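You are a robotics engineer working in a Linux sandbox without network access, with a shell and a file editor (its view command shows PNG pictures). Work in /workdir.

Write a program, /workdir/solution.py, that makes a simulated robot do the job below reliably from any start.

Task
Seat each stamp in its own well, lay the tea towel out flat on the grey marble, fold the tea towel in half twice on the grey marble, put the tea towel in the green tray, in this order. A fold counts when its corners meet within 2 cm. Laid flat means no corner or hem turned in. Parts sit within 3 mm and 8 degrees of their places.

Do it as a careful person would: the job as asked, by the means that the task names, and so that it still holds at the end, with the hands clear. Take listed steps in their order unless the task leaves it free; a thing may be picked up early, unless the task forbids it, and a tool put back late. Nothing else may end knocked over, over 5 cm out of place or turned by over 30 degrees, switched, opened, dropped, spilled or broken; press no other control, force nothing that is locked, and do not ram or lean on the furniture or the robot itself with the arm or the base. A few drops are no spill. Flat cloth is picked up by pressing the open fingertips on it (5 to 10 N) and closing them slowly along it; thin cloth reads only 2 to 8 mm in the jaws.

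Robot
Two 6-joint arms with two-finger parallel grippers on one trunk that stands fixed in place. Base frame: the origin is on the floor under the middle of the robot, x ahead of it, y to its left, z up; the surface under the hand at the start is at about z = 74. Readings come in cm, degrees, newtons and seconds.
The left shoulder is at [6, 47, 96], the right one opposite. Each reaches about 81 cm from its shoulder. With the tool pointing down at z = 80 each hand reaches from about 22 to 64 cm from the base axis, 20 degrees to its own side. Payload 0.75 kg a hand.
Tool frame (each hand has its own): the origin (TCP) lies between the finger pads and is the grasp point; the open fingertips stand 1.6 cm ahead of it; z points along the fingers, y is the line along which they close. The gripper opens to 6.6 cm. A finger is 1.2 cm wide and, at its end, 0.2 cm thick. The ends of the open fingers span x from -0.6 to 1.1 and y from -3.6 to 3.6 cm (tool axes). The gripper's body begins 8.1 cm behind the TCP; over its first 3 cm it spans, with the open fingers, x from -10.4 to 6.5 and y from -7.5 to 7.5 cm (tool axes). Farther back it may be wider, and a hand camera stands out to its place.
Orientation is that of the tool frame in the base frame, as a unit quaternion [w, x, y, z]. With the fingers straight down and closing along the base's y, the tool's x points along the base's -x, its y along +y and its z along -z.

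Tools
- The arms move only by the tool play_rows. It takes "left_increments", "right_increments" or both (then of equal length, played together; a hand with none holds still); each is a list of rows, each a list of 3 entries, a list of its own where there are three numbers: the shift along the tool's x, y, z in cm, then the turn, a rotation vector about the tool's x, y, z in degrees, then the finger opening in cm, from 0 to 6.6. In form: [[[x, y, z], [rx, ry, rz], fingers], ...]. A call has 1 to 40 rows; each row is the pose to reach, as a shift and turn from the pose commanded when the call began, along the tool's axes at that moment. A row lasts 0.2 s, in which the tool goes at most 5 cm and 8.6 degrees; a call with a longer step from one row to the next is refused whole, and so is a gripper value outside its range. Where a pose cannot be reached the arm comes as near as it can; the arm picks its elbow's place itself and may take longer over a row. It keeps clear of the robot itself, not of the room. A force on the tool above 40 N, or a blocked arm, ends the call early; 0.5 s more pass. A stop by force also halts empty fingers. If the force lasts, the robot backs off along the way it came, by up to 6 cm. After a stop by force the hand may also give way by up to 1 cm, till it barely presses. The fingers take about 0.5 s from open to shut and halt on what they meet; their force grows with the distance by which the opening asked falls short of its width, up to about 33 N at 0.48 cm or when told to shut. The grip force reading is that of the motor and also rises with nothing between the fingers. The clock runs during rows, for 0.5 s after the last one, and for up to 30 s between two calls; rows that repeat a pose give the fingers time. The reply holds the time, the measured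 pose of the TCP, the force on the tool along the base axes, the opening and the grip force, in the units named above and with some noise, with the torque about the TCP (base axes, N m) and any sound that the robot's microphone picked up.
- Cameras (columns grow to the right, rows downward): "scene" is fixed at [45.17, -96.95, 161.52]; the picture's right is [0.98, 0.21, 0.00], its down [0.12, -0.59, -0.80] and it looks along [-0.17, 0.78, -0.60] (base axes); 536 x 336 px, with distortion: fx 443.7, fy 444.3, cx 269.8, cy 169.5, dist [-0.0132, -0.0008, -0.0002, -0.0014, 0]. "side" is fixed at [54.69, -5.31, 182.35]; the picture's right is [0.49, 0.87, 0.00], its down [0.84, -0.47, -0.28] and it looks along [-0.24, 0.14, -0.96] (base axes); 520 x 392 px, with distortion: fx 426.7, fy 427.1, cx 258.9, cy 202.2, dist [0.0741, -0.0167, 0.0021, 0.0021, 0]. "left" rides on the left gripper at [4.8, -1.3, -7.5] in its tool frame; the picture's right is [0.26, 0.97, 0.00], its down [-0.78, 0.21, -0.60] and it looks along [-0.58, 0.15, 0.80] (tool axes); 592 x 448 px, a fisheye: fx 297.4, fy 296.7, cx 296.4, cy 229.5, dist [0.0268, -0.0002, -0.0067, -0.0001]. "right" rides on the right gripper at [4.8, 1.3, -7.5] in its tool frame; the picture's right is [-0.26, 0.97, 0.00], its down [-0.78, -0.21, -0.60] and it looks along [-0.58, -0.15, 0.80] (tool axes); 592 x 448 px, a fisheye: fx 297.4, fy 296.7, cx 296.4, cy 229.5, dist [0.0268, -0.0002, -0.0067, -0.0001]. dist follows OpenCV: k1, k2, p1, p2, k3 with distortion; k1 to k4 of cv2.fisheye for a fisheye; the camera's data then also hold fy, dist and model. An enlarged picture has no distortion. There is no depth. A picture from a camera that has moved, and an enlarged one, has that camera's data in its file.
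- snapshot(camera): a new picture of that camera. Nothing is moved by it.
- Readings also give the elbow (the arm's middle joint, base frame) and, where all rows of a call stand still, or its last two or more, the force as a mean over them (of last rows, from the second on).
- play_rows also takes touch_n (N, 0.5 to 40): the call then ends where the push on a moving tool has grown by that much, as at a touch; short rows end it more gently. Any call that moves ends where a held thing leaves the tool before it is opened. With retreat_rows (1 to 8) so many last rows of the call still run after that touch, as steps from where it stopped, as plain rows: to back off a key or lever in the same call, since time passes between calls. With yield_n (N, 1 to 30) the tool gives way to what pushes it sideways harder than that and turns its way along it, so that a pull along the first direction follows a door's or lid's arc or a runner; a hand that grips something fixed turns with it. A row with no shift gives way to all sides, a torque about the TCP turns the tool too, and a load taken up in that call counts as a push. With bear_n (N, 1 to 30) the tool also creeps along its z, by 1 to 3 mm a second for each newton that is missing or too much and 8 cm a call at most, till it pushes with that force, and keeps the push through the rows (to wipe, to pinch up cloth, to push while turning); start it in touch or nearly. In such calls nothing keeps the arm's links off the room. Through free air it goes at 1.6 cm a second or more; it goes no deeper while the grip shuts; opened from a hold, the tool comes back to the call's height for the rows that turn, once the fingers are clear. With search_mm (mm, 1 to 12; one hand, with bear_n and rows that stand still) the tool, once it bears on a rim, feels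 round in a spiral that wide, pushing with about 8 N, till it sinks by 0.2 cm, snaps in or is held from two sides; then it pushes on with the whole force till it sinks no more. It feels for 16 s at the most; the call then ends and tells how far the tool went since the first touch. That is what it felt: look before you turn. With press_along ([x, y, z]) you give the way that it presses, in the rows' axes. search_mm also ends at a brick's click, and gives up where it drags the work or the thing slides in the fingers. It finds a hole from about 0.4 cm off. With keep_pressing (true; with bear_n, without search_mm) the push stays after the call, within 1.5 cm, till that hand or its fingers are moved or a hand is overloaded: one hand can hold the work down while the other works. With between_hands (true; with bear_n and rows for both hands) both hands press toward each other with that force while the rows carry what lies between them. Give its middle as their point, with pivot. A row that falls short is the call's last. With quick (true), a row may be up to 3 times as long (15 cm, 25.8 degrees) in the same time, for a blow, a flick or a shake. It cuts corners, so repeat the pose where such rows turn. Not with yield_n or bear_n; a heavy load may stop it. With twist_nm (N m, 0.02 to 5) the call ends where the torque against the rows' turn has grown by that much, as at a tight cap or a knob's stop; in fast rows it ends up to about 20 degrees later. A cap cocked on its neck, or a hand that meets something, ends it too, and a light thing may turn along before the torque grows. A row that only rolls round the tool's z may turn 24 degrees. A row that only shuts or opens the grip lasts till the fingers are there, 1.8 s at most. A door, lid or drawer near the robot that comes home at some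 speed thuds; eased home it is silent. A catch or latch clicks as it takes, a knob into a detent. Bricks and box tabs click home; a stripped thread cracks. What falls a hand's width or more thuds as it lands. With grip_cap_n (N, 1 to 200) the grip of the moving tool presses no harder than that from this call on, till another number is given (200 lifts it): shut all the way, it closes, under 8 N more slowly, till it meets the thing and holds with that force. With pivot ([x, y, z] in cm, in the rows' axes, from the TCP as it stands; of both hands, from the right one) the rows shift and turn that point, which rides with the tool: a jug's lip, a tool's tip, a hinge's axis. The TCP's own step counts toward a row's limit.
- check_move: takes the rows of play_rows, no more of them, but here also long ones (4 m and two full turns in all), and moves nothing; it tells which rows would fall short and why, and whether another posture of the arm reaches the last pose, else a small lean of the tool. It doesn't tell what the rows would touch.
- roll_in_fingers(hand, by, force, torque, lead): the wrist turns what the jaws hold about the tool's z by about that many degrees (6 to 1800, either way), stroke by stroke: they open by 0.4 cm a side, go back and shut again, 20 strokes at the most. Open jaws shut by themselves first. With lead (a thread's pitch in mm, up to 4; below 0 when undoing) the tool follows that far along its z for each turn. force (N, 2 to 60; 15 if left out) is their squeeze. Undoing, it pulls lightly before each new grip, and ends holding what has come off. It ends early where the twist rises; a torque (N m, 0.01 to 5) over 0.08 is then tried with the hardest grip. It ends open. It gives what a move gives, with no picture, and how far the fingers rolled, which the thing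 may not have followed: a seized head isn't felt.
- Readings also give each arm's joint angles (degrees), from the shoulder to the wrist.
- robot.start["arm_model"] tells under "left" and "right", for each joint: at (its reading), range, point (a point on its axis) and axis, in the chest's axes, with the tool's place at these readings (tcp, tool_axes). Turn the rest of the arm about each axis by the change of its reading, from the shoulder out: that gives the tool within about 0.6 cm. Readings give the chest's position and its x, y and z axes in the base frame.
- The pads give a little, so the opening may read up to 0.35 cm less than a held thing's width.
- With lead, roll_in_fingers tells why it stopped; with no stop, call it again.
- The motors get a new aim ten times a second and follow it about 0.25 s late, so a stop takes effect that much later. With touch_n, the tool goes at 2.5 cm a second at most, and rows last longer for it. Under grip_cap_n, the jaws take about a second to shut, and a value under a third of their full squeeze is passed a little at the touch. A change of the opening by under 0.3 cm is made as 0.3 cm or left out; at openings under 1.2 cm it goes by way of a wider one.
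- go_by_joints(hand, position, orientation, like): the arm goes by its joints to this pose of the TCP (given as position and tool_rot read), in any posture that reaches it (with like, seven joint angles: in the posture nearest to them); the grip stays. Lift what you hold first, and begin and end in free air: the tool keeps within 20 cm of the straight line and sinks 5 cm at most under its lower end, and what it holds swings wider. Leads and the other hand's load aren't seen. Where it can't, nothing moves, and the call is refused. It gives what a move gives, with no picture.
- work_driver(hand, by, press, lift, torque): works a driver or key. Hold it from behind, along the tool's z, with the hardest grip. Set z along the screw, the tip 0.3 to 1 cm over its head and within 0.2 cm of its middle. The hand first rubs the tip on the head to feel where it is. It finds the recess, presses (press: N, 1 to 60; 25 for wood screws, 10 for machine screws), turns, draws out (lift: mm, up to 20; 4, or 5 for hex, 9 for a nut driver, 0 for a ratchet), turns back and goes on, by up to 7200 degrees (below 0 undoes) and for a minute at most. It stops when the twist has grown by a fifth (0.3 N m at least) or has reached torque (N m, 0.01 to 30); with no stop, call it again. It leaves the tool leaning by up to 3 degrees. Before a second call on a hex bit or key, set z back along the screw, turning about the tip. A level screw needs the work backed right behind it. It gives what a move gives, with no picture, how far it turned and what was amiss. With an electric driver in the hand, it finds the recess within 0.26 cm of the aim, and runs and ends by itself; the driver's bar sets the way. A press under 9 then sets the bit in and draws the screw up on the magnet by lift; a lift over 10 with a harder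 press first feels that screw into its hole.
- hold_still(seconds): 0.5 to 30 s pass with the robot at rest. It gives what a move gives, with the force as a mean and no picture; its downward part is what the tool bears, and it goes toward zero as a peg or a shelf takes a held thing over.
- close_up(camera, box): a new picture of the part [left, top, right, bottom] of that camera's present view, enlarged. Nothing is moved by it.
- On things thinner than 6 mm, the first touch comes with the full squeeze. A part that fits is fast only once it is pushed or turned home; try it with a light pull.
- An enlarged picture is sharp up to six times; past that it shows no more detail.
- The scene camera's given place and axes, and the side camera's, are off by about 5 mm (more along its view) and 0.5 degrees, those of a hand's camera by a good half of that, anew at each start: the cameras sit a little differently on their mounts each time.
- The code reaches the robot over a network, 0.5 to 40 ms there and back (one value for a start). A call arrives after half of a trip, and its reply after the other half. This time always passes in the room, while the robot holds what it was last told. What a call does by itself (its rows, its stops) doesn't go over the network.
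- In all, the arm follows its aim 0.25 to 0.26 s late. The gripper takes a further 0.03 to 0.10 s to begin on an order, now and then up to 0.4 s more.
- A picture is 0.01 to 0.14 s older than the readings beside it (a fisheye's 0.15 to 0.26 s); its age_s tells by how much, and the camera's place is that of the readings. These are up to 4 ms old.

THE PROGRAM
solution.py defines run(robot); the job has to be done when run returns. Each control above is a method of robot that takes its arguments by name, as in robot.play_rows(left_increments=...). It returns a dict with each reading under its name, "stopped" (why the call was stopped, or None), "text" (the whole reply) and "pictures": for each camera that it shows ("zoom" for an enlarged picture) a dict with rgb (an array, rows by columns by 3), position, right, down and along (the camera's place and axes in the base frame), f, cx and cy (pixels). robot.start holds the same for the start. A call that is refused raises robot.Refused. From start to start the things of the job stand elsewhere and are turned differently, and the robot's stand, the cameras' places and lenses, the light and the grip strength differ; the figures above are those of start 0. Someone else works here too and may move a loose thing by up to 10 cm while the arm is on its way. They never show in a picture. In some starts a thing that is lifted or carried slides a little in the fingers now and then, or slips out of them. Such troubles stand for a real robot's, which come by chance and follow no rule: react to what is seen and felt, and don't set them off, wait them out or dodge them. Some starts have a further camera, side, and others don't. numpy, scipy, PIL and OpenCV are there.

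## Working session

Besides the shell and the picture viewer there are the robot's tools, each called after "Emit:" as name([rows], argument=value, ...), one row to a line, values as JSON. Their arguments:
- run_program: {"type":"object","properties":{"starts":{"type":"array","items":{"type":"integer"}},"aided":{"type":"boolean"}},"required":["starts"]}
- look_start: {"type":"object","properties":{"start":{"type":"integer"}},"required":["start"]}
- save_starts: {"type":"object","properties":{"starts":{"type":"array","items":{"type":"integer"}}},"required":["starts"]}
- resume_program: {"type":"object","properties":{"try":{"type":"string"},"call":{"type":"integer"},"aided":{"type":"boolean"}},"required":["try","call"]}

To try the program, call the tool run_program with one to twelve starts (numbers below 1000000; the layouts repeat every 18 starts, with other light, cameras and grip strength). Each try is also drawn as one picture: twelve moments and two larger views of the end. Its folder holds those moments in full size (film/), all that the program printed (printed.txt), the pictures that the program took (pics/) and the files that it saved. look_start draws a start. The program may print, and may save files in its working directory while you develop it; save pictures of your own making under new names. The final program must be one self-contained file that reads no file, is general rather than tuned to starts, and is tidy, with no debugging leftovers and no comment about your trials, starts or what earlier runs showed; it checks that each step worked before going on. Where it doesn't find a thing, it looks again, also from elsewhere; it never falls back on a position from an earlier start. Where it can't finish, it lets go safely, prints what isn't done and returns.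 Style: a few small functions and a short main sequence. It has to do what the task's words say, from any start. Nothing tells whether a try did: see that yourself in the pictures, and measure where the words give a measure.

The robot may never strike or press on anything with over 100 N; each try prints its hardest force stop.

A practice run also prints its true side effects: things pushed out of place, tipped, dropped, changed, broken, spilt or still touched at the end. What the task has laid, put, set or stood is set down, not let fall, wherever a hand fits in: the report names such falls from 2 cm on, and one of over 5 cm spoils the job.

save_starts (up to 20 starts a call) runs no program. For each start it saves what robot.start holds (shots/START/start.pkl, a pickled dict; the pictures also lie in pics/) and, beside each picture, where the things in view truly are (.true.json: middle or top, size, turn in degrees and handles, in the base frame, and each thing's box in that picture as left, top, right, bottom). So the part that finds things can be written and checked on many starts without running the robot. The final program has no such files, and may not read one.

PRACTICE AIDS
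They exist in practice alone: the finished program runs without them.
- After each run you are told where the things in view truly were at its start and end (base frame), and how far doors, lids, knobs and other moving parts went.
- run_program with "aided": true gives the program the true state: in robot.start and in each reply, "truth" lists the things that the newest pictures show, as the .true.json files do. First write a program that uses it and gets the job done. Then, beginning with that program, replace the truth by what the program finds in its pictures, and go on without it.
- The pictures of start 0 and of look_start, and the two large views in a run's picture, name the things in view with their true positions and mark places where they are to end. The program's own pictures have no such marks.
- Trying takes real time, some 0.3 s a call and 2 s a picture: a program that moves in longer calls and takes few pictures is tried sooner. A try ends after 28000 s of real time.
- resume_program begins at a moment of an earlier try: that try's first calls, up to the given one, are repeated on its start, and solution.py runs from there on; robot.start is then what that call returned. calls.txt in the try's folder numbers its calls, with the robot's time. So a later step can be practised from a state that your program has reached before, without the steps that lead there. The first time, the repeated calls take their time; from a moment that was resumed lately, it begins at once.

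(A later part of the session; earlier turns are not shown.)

```bash
cd /workdir; python3 dev/brief.py runs/071_start* | head -300
```

```text
runs/071_start0 
  67s SURVEY 0.24 mis20.29 20.29 z[0.0,0.0,0.0,2.7] | L:c0@2.5/w3.4/l0 ok[0.26]; 0.79,1,30; none; 
  !note: 124.7 play_rows ['stopped in row 18 (left hand): the held thing left the tool; the commanded pose is now
  
  !the arms were held up; starting anew
  
  139s SURVEY 0.2 mis20.74 20.74 z[5.5,3.3,0.4,1.0] | 
  !FAILED Trouble('the towel could not be laid flat')
  END 139 /357
runs/071_start1 
  65s SURVEY 0.21 mis19.04 19.04 z[0.0,0.0,0.0,1.5] | L:c0@2.3/w3.4/l1 ok[0.26]; 0.83,1,30; R:c2@0.9/w3.4/l1 ok[0.22]; 0.93,1,12; span48.2; 
  164s SURVEY 0.51 mis8.61 8.61 z[0.9,0.1,0.1,0.0] | L:c3@2.0/w3.4/l0 ok[0.22]; 0.76,-1,-132; span40.6; 
  215s SURVEY 0.96 mis0.83 12.18 z[2.8,0.0,0.9,0.0] | L:c3@19.2/w3.4/l0 ok[0.24]; 
  !near end [33.61 13.1 ] expected [35.97  8.09]
  
  !near end [33.02 10.91] expected [36.61  7.98]
  R:c0@15.7/w3.4/l17 ok[0.26]; R:c1@17.2/w6.4/l11 ok[0.33]; L:c1@8.5/w6.4/l1 ok[0.48]; 
  ![382.9s/949s] shut left at [41.06 14.11 76.31] off [ 0.05 -0.14  0.4 ] F[-16.6, 7.4, 8.5] gap 0.31 q[ 30  57  
  
  !shut [[24.9,20.0,74.1],[29.8,20.6,75.2],[32.5,22.2,74.1],[31.2,24.3,74.8]] 77.2 MAX 7.9 01/23 5.1 2.6 03/12 7.
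  ok[0.26]; 
  !end [[33.0,50.0,74.7],[31.2,54.3,74.8],[30.4,46.8,74.5],[29.4,56.8,74.5]] 78.8 MAX 10.0 01/23 4.7 10.0 03/12 7
  
  !tray  {'centre': [39.2, 56.6, 75.1], 'yaw': -83.0, 'tilt': 0, 'foot_top_z': [74.0, 76.2]}
  END 384 /954
runs/071_start10 
  68s SURVEY 0.21 mis17.57 16.28 z[0.0,0.0,0.0,3.4] | L:c0@4.3/w3.4/l1 MISS[0.0]; L:c0@4.8/w4.2/l1 MISS[0.0]; L:c0@4.5/w5.0/l1 MISS[0.0]; none; R:c0@2.5/w3.4/l17 ok[0.24]; 0.86,1,42; L:c2@0.8/w3.4/l0 ok[0.29]; 0.87,1,-66; span47.7; 
  232s SURVEY 0.53 mis7.39 7.29 z[1.9,0.1,0.0,0.4] | L:c1@1.5/w3.4/l0 ok[0.29]; 0.76,-1,-126; span40.7; 
  284s SURVEY 0.97 mis0.69 12.31 z[0.0,0.0,0.0,0.0] | L:c0@20.5/w3.4/l3 ok[0.24]; 
  !near end [28.1  14.81] expected [28.96  9.38]
  
  !near end [26.78 14.2 ] expected [29.3   9.65]
  
  !near end [27.22 12.77] expected [28.78  9.84]
  
  !note: 356.6 play_rows ["right hand out of reach, approached as far as the arm can: row 1 (row 1: the arm would
  
  !FAILED Trouble('the fingers met something beside the towel')
  END 357 None
runs/071_start11 
  66s SURVEY 0.2 mis17.91 17.91 z[0.0,0.0,0.0,3.7] | L:c0@2.2/w3.4/l1 ok[0.24]; 0.83,1,24; none; none; none; none; none; 
  !no trailing corner of the towel was found; starting anew
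  
  220s SURVEY 0.29 mis13.43 12.5 z[5.0,0.0,0.0,0.1] | 
  !FAILED Trouble('the towel could not be laid flat')
  END 220 /589
runs/071_start12 
  65s SURVEY 0.21 mis20.26 20.26 z[0.0,0.0,0.0,1.3] | L:c0@2.2/w3.4/l1 ok[0.27]; 0.84,1,30; none; R:c2@1.5/w3.4/l1 ok[0.27]; 0.86,1,6; span47.7; 
  179s SURVEY 0.5 mis8.92 7.37 z[1.8,0.1,1.7,0.5] | L:c3@2.7/w3.4/l1 ok[0.24]; 0.7,-1,-132; span40.3; 
  229s SURVEY 0.97 mis0.73 12.34 z[0.8,0.0,0.7,0.0] | L:c2@19.9/w3.4/l3 ok[0.24]; 
  !near end [28.78 13.31] expected [29.45  9.1 ]
  
  !near end [29.63  9.15] expected [29.91  9.01]
  R:c0@16.9/w3.4/l13 ok[0.27]; L:c0@20.9/w6.4/l1 ok[0.35]; R:c1@8.5/w6.4/l9 ok[0.27]; 
  ![398.5s/1124s] shut left at [40.35 11.76 76.22] off [ 0.1  -0.18  0.31] F[-11.8, 6.6, 6.1] gap 0.3 q[ 32  58  
  
  !shut [[29.1,9.4,74.1],[30.7,0.7,74.2],[21.4,7.0,74.1],[27.4,5.6,74.3]] 77.3 MAX 11.2 01/23 8.8 6.2 03/12 4.2 1
  ok[0.27]; 
  !end [[45.7,42.1,74.5],[53.0,49.7,75.1],[48.0,39.4,75.8],[48.9,46.6,74.7]] 78.0 MAX 11.5 01/23 10.6 7.3 03/12 5
  
  !tray  {'centre': [40.1, 47.8, 75.1], 'yaw': -93.0, 'tilt': 0, 'foot_top_z': [74.0, 76.2]}
  END 400 /1127
runs/071_start14 
  66s SURVEY 0.2 mis15.28 14.68 z[0.0,0.0,0.0,0.4] | L:c0@2.2/w3.4/l1 ok[0.26]; 0.78,1,24; none; R:c2@0.8/w3.4/l1 ok[0.22]; 0.9,1,18; span47.9; 
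  182s SURVEY 0.52 mis9.62 6.84 z[0.3,0.0,1.4,0.0] | L:c3@2.9/w3.4/l1 ok[0.26]; 0.71,-1,-132; span40.8; 
  234s SURVEY 0.98 mis0.59 12.21 z[0.9,0.2,0.0,0.0] | L:c3@20.0/w3.4/l1 ok[0.22]; 
  !near end [28.47 12.47] expected [28.67  9.48]
  
  !near end [27.83 13.15] expected [29.56  8.88]
  
  !near end [28.88 10.36] expected [29.66  8.96]
  R:c0@16.3/w3.4/l15 ok[0.29]; R:c1@19.2/w6.4/l9 ok[0.29]; L:c1@7.6/w6.4/l1 ok[0.32]; 
  ![408.6s/1139s] shut left at [40.5  13.98 76.35] off [-0.03 -0.17  0.45] F[-18.7, 9.8, 7.9] gap 0.26 q[ 31  58 
  
  !shut [[22.5,19.3,74.1],[32.7,21.1,74.1],[26.6,20.7,74.5],[30.5,21.8,74.2]] 78.0 MAX 10.4 01/23 10.4 4.1 03/12 
  ok[0.26]; 
  !end [[34.5,39.2,76.4],[29.2,45.0,75.0],[34.7,37.7,77.1],[32.5,47.4,74.8]] 78.4 MAX 10.2 01/23 8.0 10.2 03/12 8
  
  !tray  {'centre': [41.1, 48.9, 75.1], 'yaw': -87.0, 'tilt': 0, 'foot_top_z': [74.0, 76.2]}
  END 410 /1142
runs/071_start15 
  !FAILED Trouble('the green tray was not found')
  END 70 None
runs/071_start16 
  66s SURVEY 0.21 mis18.35 18.35 z[0.0,0.0,0.0,2.0] | L:c0@4.1/w3.4/l0 MISS[0.06]; L:c0@5.1/w4.2/l1 MISS[0.0]; L:c0@3.2/w5.0/l1 ok[0.19]; 0.88,1,42; R:c2@0.4/w3.4/l1 ok[0.26]; 0.79,1,12; span48.1; 
  199s SURVEY 0.52 mis8.75 8.75 z[0.0,0.1,1.5,0.0] | L:c3@1.9/w3.4/l1 ok[0.26]; 0.49,-1,-132; span40.7; 
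  251s SURVEY 0.96 mis1.3 12.34 z[0.0,0.0,0.0,0.7] | L:c3@19.3/w3.4/l3 ok[0.26]; 
  !near end [28.84  9.23] expected [28.08  9.47]
  R:c1@20.6/w3.4/l12 ok[0.22]; L:c3@21.9/w6.4/l1 ok[0.38]; R:c3@11.0/w6.4/l9 ok[0.42]; 
  ![412.6s/1112s] shut left at [39.31 12.16 76.34] off [ 0.15 -0.22  0.44] F[-16.1, 9.2, 8.2] gap 0.32 q[ 33  59 
  
  !shut [[26.7,0.5,74.2],[25.4,1.9,74.1],[24.3,1.7,75.0],[27.3,1.6,74.6]] 76.7 MAX 3.0 01/23 1.9 3.0 03/12 1.3 1.
  ok[0.29]; 
  !end [[51.8,40.0,74.6],[50.3,39.1,74.7],[50.7,38.8,75.6],[51.4,41.2,74.8]] 77.2 MAX 2.6 01/23 1.8 2.6 03/12 1.3
  
  !tray  {'centre': [41.1, 46.8, 75.1], 'yaw': -93.0, 'tilt': 0, 'foot_top_z': [74.0, 76.2]}
  END 414 /1114
runs/071_start2 
  68s SURVEY 0.2 mis16.75 16.41 z[0.0,0.0,0.0,2.5] | L:c0@3.1/w3.4/l1 ok[0.11]; 0.58,1,30; 
  !the towel slipped out of the fingers; starting anew
  
  114s SURVEY 0.19 mis19.46 19.46 z[0.0,6.7,-6.9,-5.4] | 
  !FAILED Trouble('the towel could not be laid flat')
  END 114 /278
runs/071_start6 
  66s SURVEY 0.22 mis17.47 17.47 z[0.0,0.0,0.0,2.7] | L:c0@2.0/w3.4/l1 ok[0.3]; 0.68,1,18; none; none; none; none; none; 
  !no trailing corner of the towel was found; starting anew
  
  219s SURVEY 0.32 mis11.57 11.18 z[4.3,0.4,0.0,0.0] | 
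  !FAILED Trouble('the towel could not be laid flat')
  END 219 /589
runs/071_start8 
  64s SURVEY 0.21 mis15.99 15.99 z[0.0,0.0,0.0,2.9] | none; R:c0@2.4/w3.4/l0 ok[0.27]; 0.87,1,36; L:c2@1.1/w3.4/l1 ok[0.23]; 0.93,1,-84; span47.8; 
  160s SURVEY 0.43 mis14.67 14.67 z[1.1,0.0,2.7,0.3] | L:c1@1.4/w3.4/l12 ok[0.25]; 0.7,-1,-138; span40.8; 
  210s SURVEY 0.97 mis1.06 12.37 z[0.0,0.0,0.5,0.0] | L:c1@20.5/w3.4/l31 MISS[0.0]; 
  !FAILED Trouble('the fingers did not catch the towel')
  END 233 /661
runs/071_start9 
  65s SURVEY 0.2 mis17.76 17.76 z[0.0,0.0,0.0,3.3] | L:c0@3.9/w3.4/l1 MISS[0.0]; L:c0@2.5/w4.2/l1 ok[0.2]; 0.78,1,36; none; none; none; none; none; 
  !no trailing corner of the towel was found; starting anew
  
  241s SURVEY 0.26 mis14.43 12.46 z[1.9,0.1,0.0,0.4] | 
  !FAILED Trouble('the towel could not be laid flat')
  END 241 /612
```

```bash
cd /workdir; cat dev/src/e_cloth.py
```

```text
# ---------------------------------------------------------------- handling cloth

TIPS = vec(0.25, 0, FINGERTIP)
INWARD = {"left": -90, "right": 90}
INSET = 1.2
BLUE_LENGTH = LENGTH - WHITE_STRIPE
SPAN = BLUE_LENGTH - 2 * INSET


def box(middle, half):
    return np.array([at(middle + np.multiply(half, signs), TABLE) for signs in itertools.product((-1, 0, 1), repeat=2)])


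def out_of_view(arms, hand, pose, points):
    """By how many pixels points would lie outside of the picture or behind the fingertips, with the tool at this pose."""
    camera = carried(arms.camera(hand), arms.pose(hand), pose)
    tips = project(camera, pose[0] + pose[1].apply([[1.1, -3.3, FINGERTIP], [1.1, 3.3, FINGERTIP]]))
    spots = project(camera, points)
    return max(0, -3 * spots.min(), (spots[:, 1] - np.polyval(np.polyfit(*tips.T, 1), spots[:, 0])).max())


def overlook(arms, hand, points, yaw=0):
    """A picture of these points, from as low and as nearly overhead as will show them best."""
    centre, yaw, views = points.mean(0)[:2], yaw + 15 * SIGN[hand], []
    for height, back in itertools.product(range(87, 130, 5), range(-2, 24, 3)):
        place = at(centre - back * way(yaw) - max(height - 93, 0) / 2.5 * way(heading(hand, centre)), height)
        turn = upright(hand, place, yaw)
        if room(hand, place, turn) >= 5 and place[0] > 10:
            views.append((out_of_view(arms, hand, (place, turn), points), place, turn))
            if views[-1][0] == 0:
                break
    if not views:
        raise Trouble("there is no place to look from")
    arms.fingers(hand, OPEN)
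    arms.jump(hand, *min(views, key=lambda view: view[0])[1:])
    return arms.look(hand, points)


def find_tray(arms, near):
    for offset in ((0, 0), (0, 0), (0, 14), (0, -16), (0, -32)):
        seen = see_tray(overlook(arms, "left", box(near + offset, TRAY / 2 + 3), -90))
        if seen and np.abs(seen[1] - TRAY).max() < 1.5:
            return seen[0], seen[2]
        near = seen[0] if seen else near
    raise Trouble("the green tray was not found")


class Site:
    """Where the marble and the tray are, and the stretch of marble that the tray leaves free."""

    def __init__(self, arms):
        arms.park("right")
        sightings = []
        for y in (15, 30, 0, -15):
            sightings.append(see_marble(overlook(arms, "left", box(vec(41, y), MARBLE / 2 + 2))))
            self.marble, contrast = max(sightings, key=lambda seen: seen[1])
            if contrast > 0.12:
                break
        self.tray, self.tray_turn = find_tray(arms, self.marble + [0, 32])
        self.edge = self.marble[0] - MARBLE[0] / 2 - 2
        self.low = self.marble[1] - MARBLE[1] / 2
        self.middle = min(self.marble[1], (self.low + placed(box(vec(0, 0), TRAY / 2 - [1, 0]), np.r_[self.tray, 0, self.tray_turn, 0, 0])[:, 1].min()) / 2)

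    def off_tray(self, places):
        """How far outside of the tray's rim places are."""
        return (np.abs((places - self.tray) @ np.transpose([way(self.tray_turn), way(self.tray_turn + 90)])) - TRAY / 2).max(-1)

    def is_open(self, spot):
        """Whether the fingers can come down on the worktop here."""
        return spot[0] > self.edge + 5.6 and spot[1] > self.low + 0.3 and self.off_tray(spot) > 1


def survey(arms, site):
    """The towel as it lies on the marble."""
    if not holds_cloth(arms, "right"):
        arms.park("right")
    pictures = [overlook(arms, "left", box(site.marble + [side * 10.5, 0], (10.5, MARBLE[1] / 2 + 1))) for side in (-1, 1)]
    return Towel(pictures, site.marble - MARBLE / 2 - 6, site.marble + MARBLE / 2 + 6)


def tips_at(hand, point, yaw=None, lean=0):
    """The stop of a path that has the fingertips at a point."""
    turn = upright(hand, point + [0, 0, FINGERTIP], yaw, lean)
    return point - turn.apply(TIPS), turn, None


def tips_of(pose):
    return pose[0] + pose[1].apply(TIPS)


def yaw_of(arms, hand):
    """The yaw that the hand would have if it were set upright."""
    x, y, _, _ = arms.goal(hand)[1].as_quat()
    return wrap(2 * np.degrees(np.arctan2(-x, y)))


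def lean_of(arms, hand):
    return np.degrees(np.arccos(min(-arms.goal(hand)[1].apply([0, 0, 1])[2], 1)))


def carry(arms, paths, step=2.0):
    """Follow paths with cloth in the hands."""
    if not arms.follow(paths, step):
        raise Trouble("the arms were held up")
    if not all(holds_cloth(arms, hand) for hand in paths):
        raise Trouble("the towel slipped out of the fingers")


def holds_cloth(arms, hand):
    return arms.grip[hand] == 0 and arms.gap(hand) > 0.07


def pinch_turn(hand, spot, yaw, towards, least=0, most=34):
    """The most upright turn, leaning toward one of these bearings, with which the fingertips reach a spot."""
    turns = (tool(yaw, lean, toward) for lean in np.arange(least, most + 1, 2) for toward in towards)
    return next((turn for turn in turns if room(hand, at(spot, TABLE) - turn.apply(TIPS), turn) >= 4), None)


def pinch(arms, hand, spot, turn, width, force=6, astride=0):
    """Press the open fingertips on the cloth and close them along it. Unless they are to stand astride something
    so many cm high, they come down shut and open at the bottom, which pushes overhanging folds aside."""
    point = at(spot - 0.3 * way(heading(hand, spot)), TABLE + 0.6 + astride) - turn.apply(TIPS)
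    over = point + [0, 0, 5]
    high = at(over, max(arms.goal(hand)[0][2], over[2]))
    arms.follow({hand: [(high, upright(hand, high), width if astride else 0.6), (over, turn, None)]})
    if not arms.sink(hand, point, 1.3 + astride):
        raise Trouble("the fingers met something beside the towel")
    arms.fingers(hand, width, width)
    press = dict(bear_n=force, press_along=turn.inv().apply([0, 0, -1]).tolist())
    arms.fingers(hand, *[width] * 5, **press)
    for _ in range(3):
        if arms.fingers(hand, arms.gap(hand) * 2 / 3, arms.gap(hand) / 3, 0, 0, **press):
            break
    arms.grip[hand] = 0


def lift(arms, hand, by=3):
    """Raise the pinched cloth a little. False if the hand comes up empty."""
    arms.shift(hand, vec(0, 0, by), step=1)
    for either in HANDS:
        arms.recover_aim(either)
    return holds_cloth(arms, hand)


def let_go(arms, *hands, ahead=(0, 0)):
    """Open the fingers and draw them off the cloth, over the edge that they held."""
    def stop(hand, by, lean):
        return tips_at(hand, tips_of(arms.goal(hand)) + by, yaw_of(arms, hand), lean)[:2]
    arms.follow({hand: [(None, None, 2.0)] * 3 + [(*stop(hand, at(ahead, 1.2), lean_of(arms, hand)), None)] for hand in hands}, step=0.8)
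    arms.follow({hand: [(*stop(hand, vec(0, -3 * SIGN[hand], 8), 10), OPEN)] for hand in hands})


def set_down(arms, site):
    """Lower whatever the hands still hold onto the marble, and open them."""
    holding = [hand for hand in HANDS if holds_cloth(arms, hand)]
    for hand in HANDS:
        if hand not in holding:
            arms.follow({hand: [(None, None, 3.0), (at(arms.goal(hand)[0], max(arms.goal(hand)[0][2], 88)), None, OPEN)]})
            arms.park(hand)
    if holding:
        places = {"left": vec(38, site.middle + 8), "right": vec(34, site.low + 10)}
        arms.follow({hand: [tips_at(hand, at(places[hand], z), INWARD[hand]) for z in (100, TABLE + 5)] for hand in holding})
        let_go(arms, *holding)


# ---------------------------------------------------------------- spreading the towel

def corner_grip(site, hand, corner, width=3.4):
    """Spot and turn for pinching up the long hem by a corner; None if that is out of reach."""
    spot = corner.place + INSET * corner.along + (width / 2 - 0.5) * corner.across
    yaw = bearing(corner.along)
    turn = pinch_turn(hand, spot, yaw, [yaw, yaw + 180], most=38)
    return (spot, turn) if turn is not None and site.is_open(spot) else None


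def take_corner(arms, site, hand, near, reach, suits):
    """Pick up the best corner that a close look shows within some cm of a place; gives it, or None."""
    for width in (3.4, 4.2, 5.0):
        for _ in range(3):
            picture = view_from_above(arms, hand, near, 89 + reach / 2, 0, box(near, reach + 6))
            corners = [c for c in Towel([picture], near - reach - 8, near + reach + 8).corners()
                       if c.score > 0.4 and norm(c.place - near) < reach and suits(c) and corner_grip(site, hand, c, width)]
            if not corners:
                return None
            corner, centred = corners[0], norm(corners[0].place - near) < 4
            near, reach = corner.place, 5
            if centred:
                break
        pinch(arms, hand, *corner_grip(site, hand, corner, width), width, force=2 * width)
        if lift(arms, hand):
            return corner
        arms.fingers(hand, OPEN)
    return None


def take_fold(arms, site, towel):
    """Pinch the towel with the left hand as far out from its middle as the fingers have room."""
    inner = towel.points[cv2.erode(np.uint8(towel.shape), disc(2)) > 0][::7, :2]
    for spot in inner[np.argsort(-norm(inner - towel.places.mean(0)))]:
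        yaw = heading("left", spot)
        turn = pinch_turn("left", spot, yaw, [yaw])
        if turn is not None and site.is_open(spot) and site.off_tray(spot) > 3:
            view_from_above(arms, "left", spot, 90)
            pinch(arms, "left", spot, turn, 5.5, force=10, astride=1.4)
            return lift(arms, "left")
    return False


def raise_towel(arms, site, hand, towel):
    """Lift the towel; where it lies against the tray, it is drawn straight up from there, so that the tray stays."""
    clear = site.off_tray(towel.places)
    spot, top = (towel.places[clear < 0.5].mean(0) + [0, 2], 54) if clear.min() < 0.5 else (arms.goal(hand)[0], 40)
    carry(arms, {hand: [tips_at(hand, at(spot, TABLE + z), yaw_of(arms, hand)) for z in (22, top)]})


def take_first_corner(arms, site, towel):
    """Pick the towel up, by a corner if it shows one, and best far from the tray; gives the hand that has it."""
    def suits(corner):
        return corner.score > 0.55 and corner.sense > 0
    places = [towel.outline[site.off_tray(towel.outline).argmax()]] + [corner.place for corner in towel.corners() if suits(corner)]
    for place, hand in itertools.product(places[:3], HANDS):
        if norm(place - SHOULDER[hand][:2]) < 68 and (hand == "left" or site.off_tray(towel.places).min() > 0.5):
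            arms.park(OTHER[hand])
            if take_corner(arms, site, hand, place, 7, suits):
                return hand
    arms.park("right")
    if not take_fold(arms, site, towel):
        raise Trouble("the towel could not be picked up")
    return "left"


def take_trailing_corner(arms, site, holder):
    """One hand lets the towel hang and draws its lower end up over the worktop's edge; the other takes the corner there."""
    if holder == "left":
        start, pull, spins = vec(site.edge - 2.5, np.clip(site.low + 3, -8, -2)), vec(32.5, 28), SPINS[0]
    else:
        start, pull, spins = vec(site.edge - 2.5, 8), vec(38, -20), (-60, -150, -60, 0, -100)

    def held(place, z, spin):
        return tips_at(holder, at(place, TABLE + z), heading(holder, place) + spin)

    def suits(corner):
        toward = bearing(tips_of(arms.goal(holder))[:2] - corner.place)
        return corner.sense > 0 and corner.score > least and 5 < wrap(toward - bearing(corner.along)) < 75
    for spin, least in zip(spins, (0.7, 0.7, 0.6, 0.6, 0.5)):
        arms.park(OTHER[holder])
        carry(arms, {holder: [held(start + [10, 0], 52, -30), held(start, 54, spin)]}, step=3)
        arms.wait(1)
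        carry(arms, {holder: [held(start + pull * share, z, spin) for share, z in ((0, 45), ([0.37, 0.2], 42), (1, 31))]})
        if take_corner(arms, site, OTHER[holder], start + pull * 0.37, 12, suits):
            return
    raise Trouble("no trailing corner of the towel was found")


SPINS = [(-165, -125, -165, -90, -145)]


def stretch(arms, right, most):
    """Hang the towel between the hands and part them until it is taut; gives their distance then."""
    def apart(pose):
        return norm(tips_of(pose("left")) - tips_of(pose("right")))
    first = np.clip(apart(arms.pose) - 1, 26, most - 5)
    ends = {"right": right, "left": right + [0, first, 0]}
    halfway = {hand: at((tips_of(arms.goal(hand)) + ends[hand]) / 2, TABLE + 24) for hand in HANDS}
    carry(arms, {hand: [tips_at(hand, halfway[hand], INWARD[hand] + wrap(yaw_of(arms, hand) - INWARD[hand]) / 2),
                        tips_at(hand, ends[hand], INWARD[hand])] for hand in HANDS})
    lags = []
    for span in np.linspace(first, most, int((most - first) / 1.4) + 2)[1:]:
        carry(arms, {"left": [tips_at("left", right + [0, span, 0], INWARD["left"])], "right": [(None, None, None)]})
        lags.append(span - apart(arms.pose))
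        if lags[-1] > min(lags) + 0.8:
            break
    return apart(arms.pose)


def lay(arms, site, right, most, away):
    """Stretch what the hands hold and lay it down, trailing: from over the worktop's edge outward, or from afar inward."""
    path = AWAY if away else INWARDS
    span = stretch(arms, vec(site.edge + (8 if away else 30), right, TABLE + 33), most) - 0.6
    widths = [span if z > 5 else min(span, SPAN) for _, z in path]
    carry(arms, {hand: [tips_at(hand, vec(site.edge + x, right + (hand == "left") * width, TABLE + z), INWARD[hand])
                        for (x, z), width in zip(path, widths)] for hand in HANDS}, step=2)


AWAY = [(4, 29.5), (-4, 28.5), (-4, 23), (3, 20.5), (23.5, 4.5), (33.5, 1.5)]
INWARDS = [(41, 30), (34, 25), (15, 8), (7.5, 1.5)]


def take_long_edge(arms, site, towel):
    """Lay the heap down double along a diagonal; the right hand keeps its corner, and the left takes the tip of the upper flap."""
    holder = take_first_corner(arms, site, towel)
    raise_towel(arms, site, holder, towel)
    take_trailing_corner(arms, site, holder)
    lay(arms, site, site.low + 1.5, 48, away=False)
    let_go(arms, "left")
    towel, kept = survey(arms, site), tips_of(arms.goal("right"))[:2]

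    def suits(corner):
        chord = kept - corner.place
        return corner.sense < 0 and 32 < norm(chord) < LENGTH and corner.along @ unit(chord) > 0.8
    distant = towel.outline[norm(towel.outline - kept) > 36]
    places = [corner.place for corner in towel.corners() if suits(corner)][:2] + list(distant[np.argsort(-distant[:, 0])[:1]])
    if not any(take_corner(arms, site, "left", place, 5, suits) for place in places):
        raise Trouble("no long edge of the towel lies free")


def long_edge(site, towel):
    """Two corners with a whole long edge between them, if the hands can reach them; a far edge before a near one."""
    corners = [corner for corner in towel.corners() if corner.score > 0.6]
    edges = []
    for left, right in itertools.permutations(corners, 2):
        chord = left.place - right.place
        if (abs(norm(chord) - BLUE_LENGTH) < 2.5 and chord[1] > 20 and min(right.along @ unit(chord), -left.along @ unit(chord)) > 0.9
                and right.sense != left.sense and corner_grip(site, "left", left) and corner_grip(site, "right", right)):
            edges.append({"right": right, "left": left})
    return max(edges, key=lambda edge: min(corner.score for corner in edge.values()), default=None)


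def spread(arms, site):
    """Lay the towel out flat; gives how it then lies."""
    for _ in range(ROUNDS[0]):
        towel = survey(arms, site)
        if towel.misfit(BLUE_LENGTH, WIDTH) < 1.5:
            return towel
        try:
            edge = long_edge(site, towel)
            if not edge:
                take_long_edge(arms, site, towel)
            elif not all(take_corner(arms, site, hand, corner.place, 4, lambda seen: seen.sense == corner.sense) for hand, corner in edge.items()):
                raise Trouble("the corners of the towel were not caught")
            away = not edge or edge["right"].sense > 0
            lay(arms, site, site.middle - SPAN / 2, SPAN + 0.5, away)
            let_go(arms, *HANDS, ahead=(2 if away else -1.5, 0))
        except Trouble as trouble:
            print(f"{trouble}; starting anew")
            set_down(arms, site)
    towel = survey(arms, site)
    if towel.misfit(BLUE_LENGTH, WIDTH) < 1.6:
        return towel
    raise Trouble("the towel could not be laid flat")


ROUNDS = [2]
HOOK = [lambda tag: None]
```

```bash
cd /workdir; cat dev/src/f_fold.py; cat solution.py
```

```text
# ---------------------------------------------------------------- folding the towel

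OVER_BODY = 11
SCOOP_LEAN = 42


def in_right_reach(site, spot, line):
    return spot[0] > site.edge + 6.5 and pinch_turn("right", spot, line, [line], most=16) is not None


def take_end(arms, hand, spot, line, width, astride=0):
    """Pinch up a ridge at one end of a fold's line, and ease it off the marble."""
    turn = pinch_turn(hand, spot, line, [line], 8 * (hand == "right"))
    if turn is None:
        raise Trouble("the towel lies out of reach")
    arms.jump(hand, *tips_at(hand, at(spot + 1.5 * way(line) * -SIGN[hand], TABLE + 9), line, 12 * (hand == "right"))[:2])
    pinch(arms, hand, spot, turn, width, 7, astride)
    if not lift(arms, hand, by=1.2):
        raise Trouble("the fingers did not catch the towel")


def on_middle(towel, spot, outward, hem):
    """The place on the towel's middle line, beside the white stripe nearest to a spot, just inside the hem that lies outward."""
    outward = towel.stripe_way(spot, outward)
    side = way(bearing(outward) + 90)
    beside = side * np.sign(side @ hem) * WHITE_STRIPE / 2
    spot = towel.end_of(spot, outward) - 2.2 * outward
    return towel.white_stripe(spot - beside, side) + beside


def close_view(arms, hand, spot):
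    return Towel([view_from_above(arms, hand, spot, 88, 0, box(spot, 8))], spot - 10, spot + 10)


def slide_into_reach(arms, site, near, far):
    """While the left hand holds the far end of the middle line, turn the towel with the right until that can pinch the near end."""
    span, first = norm(far - near), bearing(far - near)
    aside = rz(-first).apply([max(site.edge + 8.5 - near[0], 0), min(14 - near[1], 0), 0])
    stages = [(near, first)]
    while len(stages) < 3 or not in_right_reach(site, stages[-1][0] + [0, 1.2], stages[-1][1]) and stages[-1][1] < 85:
        line = stages[-1][1] + 5
        clear = site.low - 1.5 + way(line) @ [LENGTH / 2, 2.2]
        stages.append((vec(max(site.marble[0] - span / 2 * way(line)[0] - 0.5, site.edge + 8.5), min(near[1], clear)), line))
    right = [at(spot, TABLE - 0.2) + rz(line).apply(aside) for spot, line in stages]
    arms.fingers("right", 0)
    arms.jump("right", *tips_at("right", right[0] + [0, 0, 10])[:2])
    arms.follow({"right": [tips_at("right", right[0] + [0, 0, z]) for z in (2, 0)]}, step=1.2)
    arms.follow({"right": [tips_at("right", point) for point in right],
                 "left": [tips_at("left", at(spot + span * way(line), TABLE + 1.4), line) for spot, line in stages]}, step=1.2)
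    arms.follow({"right": [(arms.goal("right")[0] + [0, 0, 3], None, None)]})
    near, line = stages[-1]
    return near, near + span * way(line)


def find_near_end(arms, site, near, far):
    """The near end of the towel's middle white stripe, measured from the short hem on the right."""
    inner = near + 5 * unit(far - near)
    ends = np.array([at(inner + v * way(bearing(far - near) + 90), TABLE) for v in (6, -24)])
    picture = overlook(arms, "right", np.vstack([box(end[:2], 7) for end in ends]), bearing(far - near))
    towel = Towel([picture], np.maximum(inner - [20, 30], [0, site.low - 1]), inner + [32, 16])
    forward = towel.stripe_way(inner, far - near)
    side = way(bearing(forward) + 90)
    return towel.end_of(towel.white_stripe(towel.end_of(inner, -side) + BLUE_LENGTH / 2 * side, side), -forward) + 2.2 * forward


def carry_line(arms, span, stages, lean=0):
    """Take the line between the hands through stages of its middle, its bearing and its height."""
    carry(arms, {hand: [tips_at(hand, at(middle - SIGN[hand] * span / 2 * way(line), TABLE + z), line, lean) for middle, line, z in stages]
                 for hand in HANDS}, step=1.8)


def raise_line(arms, near, far, height, place, turned, lean):
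    """Lift the towel by a line until it hangs double, and take that line to a place, turned to a bearing."""
    middle, line = (near + far) / 2, bearing(far - near)
    carry_line(arms, norm(far - near), [(middle, line, 6), (middle, line, height)])
    carry_line(arms, norm(far - near), [((middle + place) / 2, (line + turned) / 2, height), (place, turned, height)], lean)


def lay_outward(arms, site, near, far, depth, lane, reach):
    """Hang the doubled towel before the worktop, and draw it up over the edge until its fold is so far from that."""
    raise_line(arms, near, far, depth + 3.5, vec(site.edge + 10, lane), 90, 12)
    path = [(4, depth + 3), (-4, depth + 2), (-4, max(depth - 3.5, OVER_BODY)), (3, max(depth - 6, OVER_BODY)), (reach - 10, 4.4), (reach, 1.4)]
    carry_line(arms, norm(far - near), [(vec(site.edge + x, lane), 90, z) for x, z in path], 12)
    let_go(arms, *HANDS, ahead=(2, 0))
    return vec(site.edge + reach - depth / 2 + 1, lane)


def lay_rightward(arms, site, near, far):
    """Lay the doubled towel down from the left, so that its fold faces the right hand."""
    span, end = norm(far - near), max(site.low + 2.5, -3)
    x, start = site.edge + 7 + span / 2, min(end + 27, 26.5)
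    raise_line(arms, near, far, 23, vec(x, start), 0, 0)
    carry_line(arms, span, [(vec(x, y), 0, z) for y, z in ((start - 1, 21.5), (start - 7.5, 18.3), (end + 4, 5), (end, 1.4))])
    let_go(arms, *HANDS, ahead=(0, -1.5))
    return vec(x, end + 10)


def see_folded(arms, site, near, size):
    arms.park("right")
    picture = overlook(arms, "left", box(near, np.divide(size, 2) + 2))
    return Towel([picture], np.maximum(near - 20, [0, site.low - 1]), near + 20, TABLE + 0.3)


def fold_across(arms, site, towel):
    """Bring the short edges of the flat towel together; gives how it then lies, and the way its fold faces."""
    middle, _, along, across = towel.frame()
    hem = towel.hem_end()
    near, far = (on_middle(towel, middle + end * 12 * across, end * across, hem * along) for end in (-1, 1))
    far = on_middle(close_view(arms, "left", far), far, across, hem * along)
    take_end(arms, "left", far, bearing(far - near), 3.4)
    for _ in range(3):
        if not in_right_reach(site, near, bearing(far - near)):
            near, far = slide_into_reach(arms, site, near, far)
            near = find_near_end(arms, site, near, far)
    near = on_middle(close_view(arms, "right", near), near, near - far, hem * way(bearing(far - near) + 90))
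    take_end(arms, "right", near, bearing(far - near), 3.4, 0.5)
    lane = max(site.low + WIDTH / 2 + 1.2, 3)
    if in_right_reach(site, vec(site.edge + 7, lane + 1), 0) and not RIGHTWARD[0]:
        return see_folded(arms, site, lay_outward(arms, site, near, far, LENGTH / 2 - 1.2, lane, 26.5), (LENGTH / 2, WIDTH)), 0
    return see_folded(arms, site, lay_rightward(arms, site, near, far), (WIDTH, LENGTH / 2)), -90


RIGHTWARD = [False]


def fold_along(arms, site, half, facing):
    """Fold the doubled towel once more, square to its first fold, which faces along a bearing."""
    a, b, c, d = half.quadrilateral(facing + 90)
    crest, hems = sorted([(a + b) / 2, (c + d) / 2], key=lambda spot: -spot @ way(facing))
    ends = [crest + 1.6 * unit(hems - crest), hems + 1.4 * unit(crest - hems)]
    hands = HANDS if facing == 0 else HANDS[::-1]
    far, near = (ends[hands.index(hand)] for hand in HANDS)
    for hand, spot, astride in zip(hands, ends, (0.2, 0.5)):
        take_end(arms, hand, spot, bearing(far - near), 6.4, astride)
    lane = min(site.marble[1] - 3, 13)
    return see_folded(arms, site, lay_outward(arms, site, near, far, WIDTH / 2 - 2.5, lane, 17.5), (WIDTH / 2, LENGTH / 2))


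def scooping(line, lean=SCOOP_LEAN):
    """The turn of the left hand that slants down toward a fold from along a bearing."""
    return tool(line - 90, lean, line + 180)


def scoop(arms, crest, line, depth, width=3.6):
    """Slide the lower finger of the slanting left hand under a fold, coming from along a bearing, and shut the fingers."""
    turn = scooping(line)
    lower = turn.apply(TIPS + [0, width / 2, 0])
    path = [(at(crest + out * way(line), TABLE + z) - lower, turn, width) for out, z in ((2, 8), (2, 1.5), (1.2, 0.2), (-depth, 0.2))]
    arms.jump("left", *path[0][:2])
    arms.follow({"left": path[:2]})
    arms.follow({"left": path[2:]}, step=0.5)
    arms.follow({"left": [(arms.goal("left")[0] + share * 0.6 * turn.apply([0, width / 2, 0]), None, width * (1 - share))
                          for share in (0.25, 0.5, 0.75, 1, 1, 1)]})
    HOOK[0]("shut")
    return lift(arms, "left", by=2)


def put_in_tray(arms, site, packet):
    """Draw the folded towel by the middle of its last fold round toward the tray, and over the rim into it."""
    site.tray, site.tray_turn = find_tray(arms, site.tray)
    middle, _, _, across = packet.frame()
    crest, line, ahead = packet.end_of(middle, across), bearing(across), site.tray_turn + 90
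    skew = next((skew for skew in range(0, 60, 5) if room(
        "left", at(crest + 2 * way(line + skew), TABLE + 2) - scooping(line + skew).apply(TIPS), scooping(line + skew)) > 8), 60)
    if not any(scoop(arms, crest, line + skew, depth) for depth in (1.0, 1.8, 2.6)):
        raise Trouble("the folded towel was not caught")
    path = [(crest + [1.5, 2], 3, 12), (crest + [4, 8], 3, 42), (site.tray - 20 * way(ahead) + [2, 0], 4, ahead - 15),
            (site.tray - 10 * way(ahead), 7, ahead), (site.tray, 5, ahead), (site.tray + 6.3 * way(ahead), 2.2, ahead)]
    turns = [scooping(toward + skew, lean) for (_, _, toward), lean in zip(path, [SCOOP_LEAN] * 5 + [25])]
    carry(arms, {"left": [(at(place, TABLE + z) - turn.apply(TIPS), turn, None) for (place, z, _), turn in zip(path, turns)]}, 1.5)
    arms.follow({"left": [(None, None, 1.2)] * 3 + [(arms.goal("left")[0] - turns[-1].apply([0, 0, 6]), None, None)]}, step=1)
    return Towel([overlook(arms, "left", box(site.tray, TRAY / 2 + 1), -90)], site.tray - 18, site.tray + 18, TRAY_FLOOR + 0.3)
import sys; sys.path.insert(0,'/workdir/dev')
from dbg import *
def run(robot):
    a,cp=begin(robot); watch_cloth(); v=variant('r071')
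    main.HOOK[0]=lambda tag:(show(a,tag,'left'),st(a,tag))
    main.ROUNDS[0]=1; main.RIGHTWARD[0]=v%5==0
    g=main.find_near_end
    main.find_near_end=lambda *k:(lambda r:(print('     near end',r,'expected',k[2]),r)[1])(g(*k))
    try:
        main.calibrate(a); site=main.Site(a); print('site',site.marble,site.tray)
        towel=main.spread(a,site); checkpoint(a,'flat',site=site,seen=towel)
        half,facing=main.fold_across(a,site,towel); checkpoint(a,'half',site=site,seen=half,facing=facing)
        packet=main.fold_along(a,site,half,facing); checkpoint(a,'packet',site=site,seen=packet)
        main.put_in_tray(a,site,packet); st(a,'end'); tray(a)
    except (Trouble,robot.Refused) as e:
        print('FAILED',repr(e))
    except Exception:
        import traceback; print(traceback.format_exc())
```

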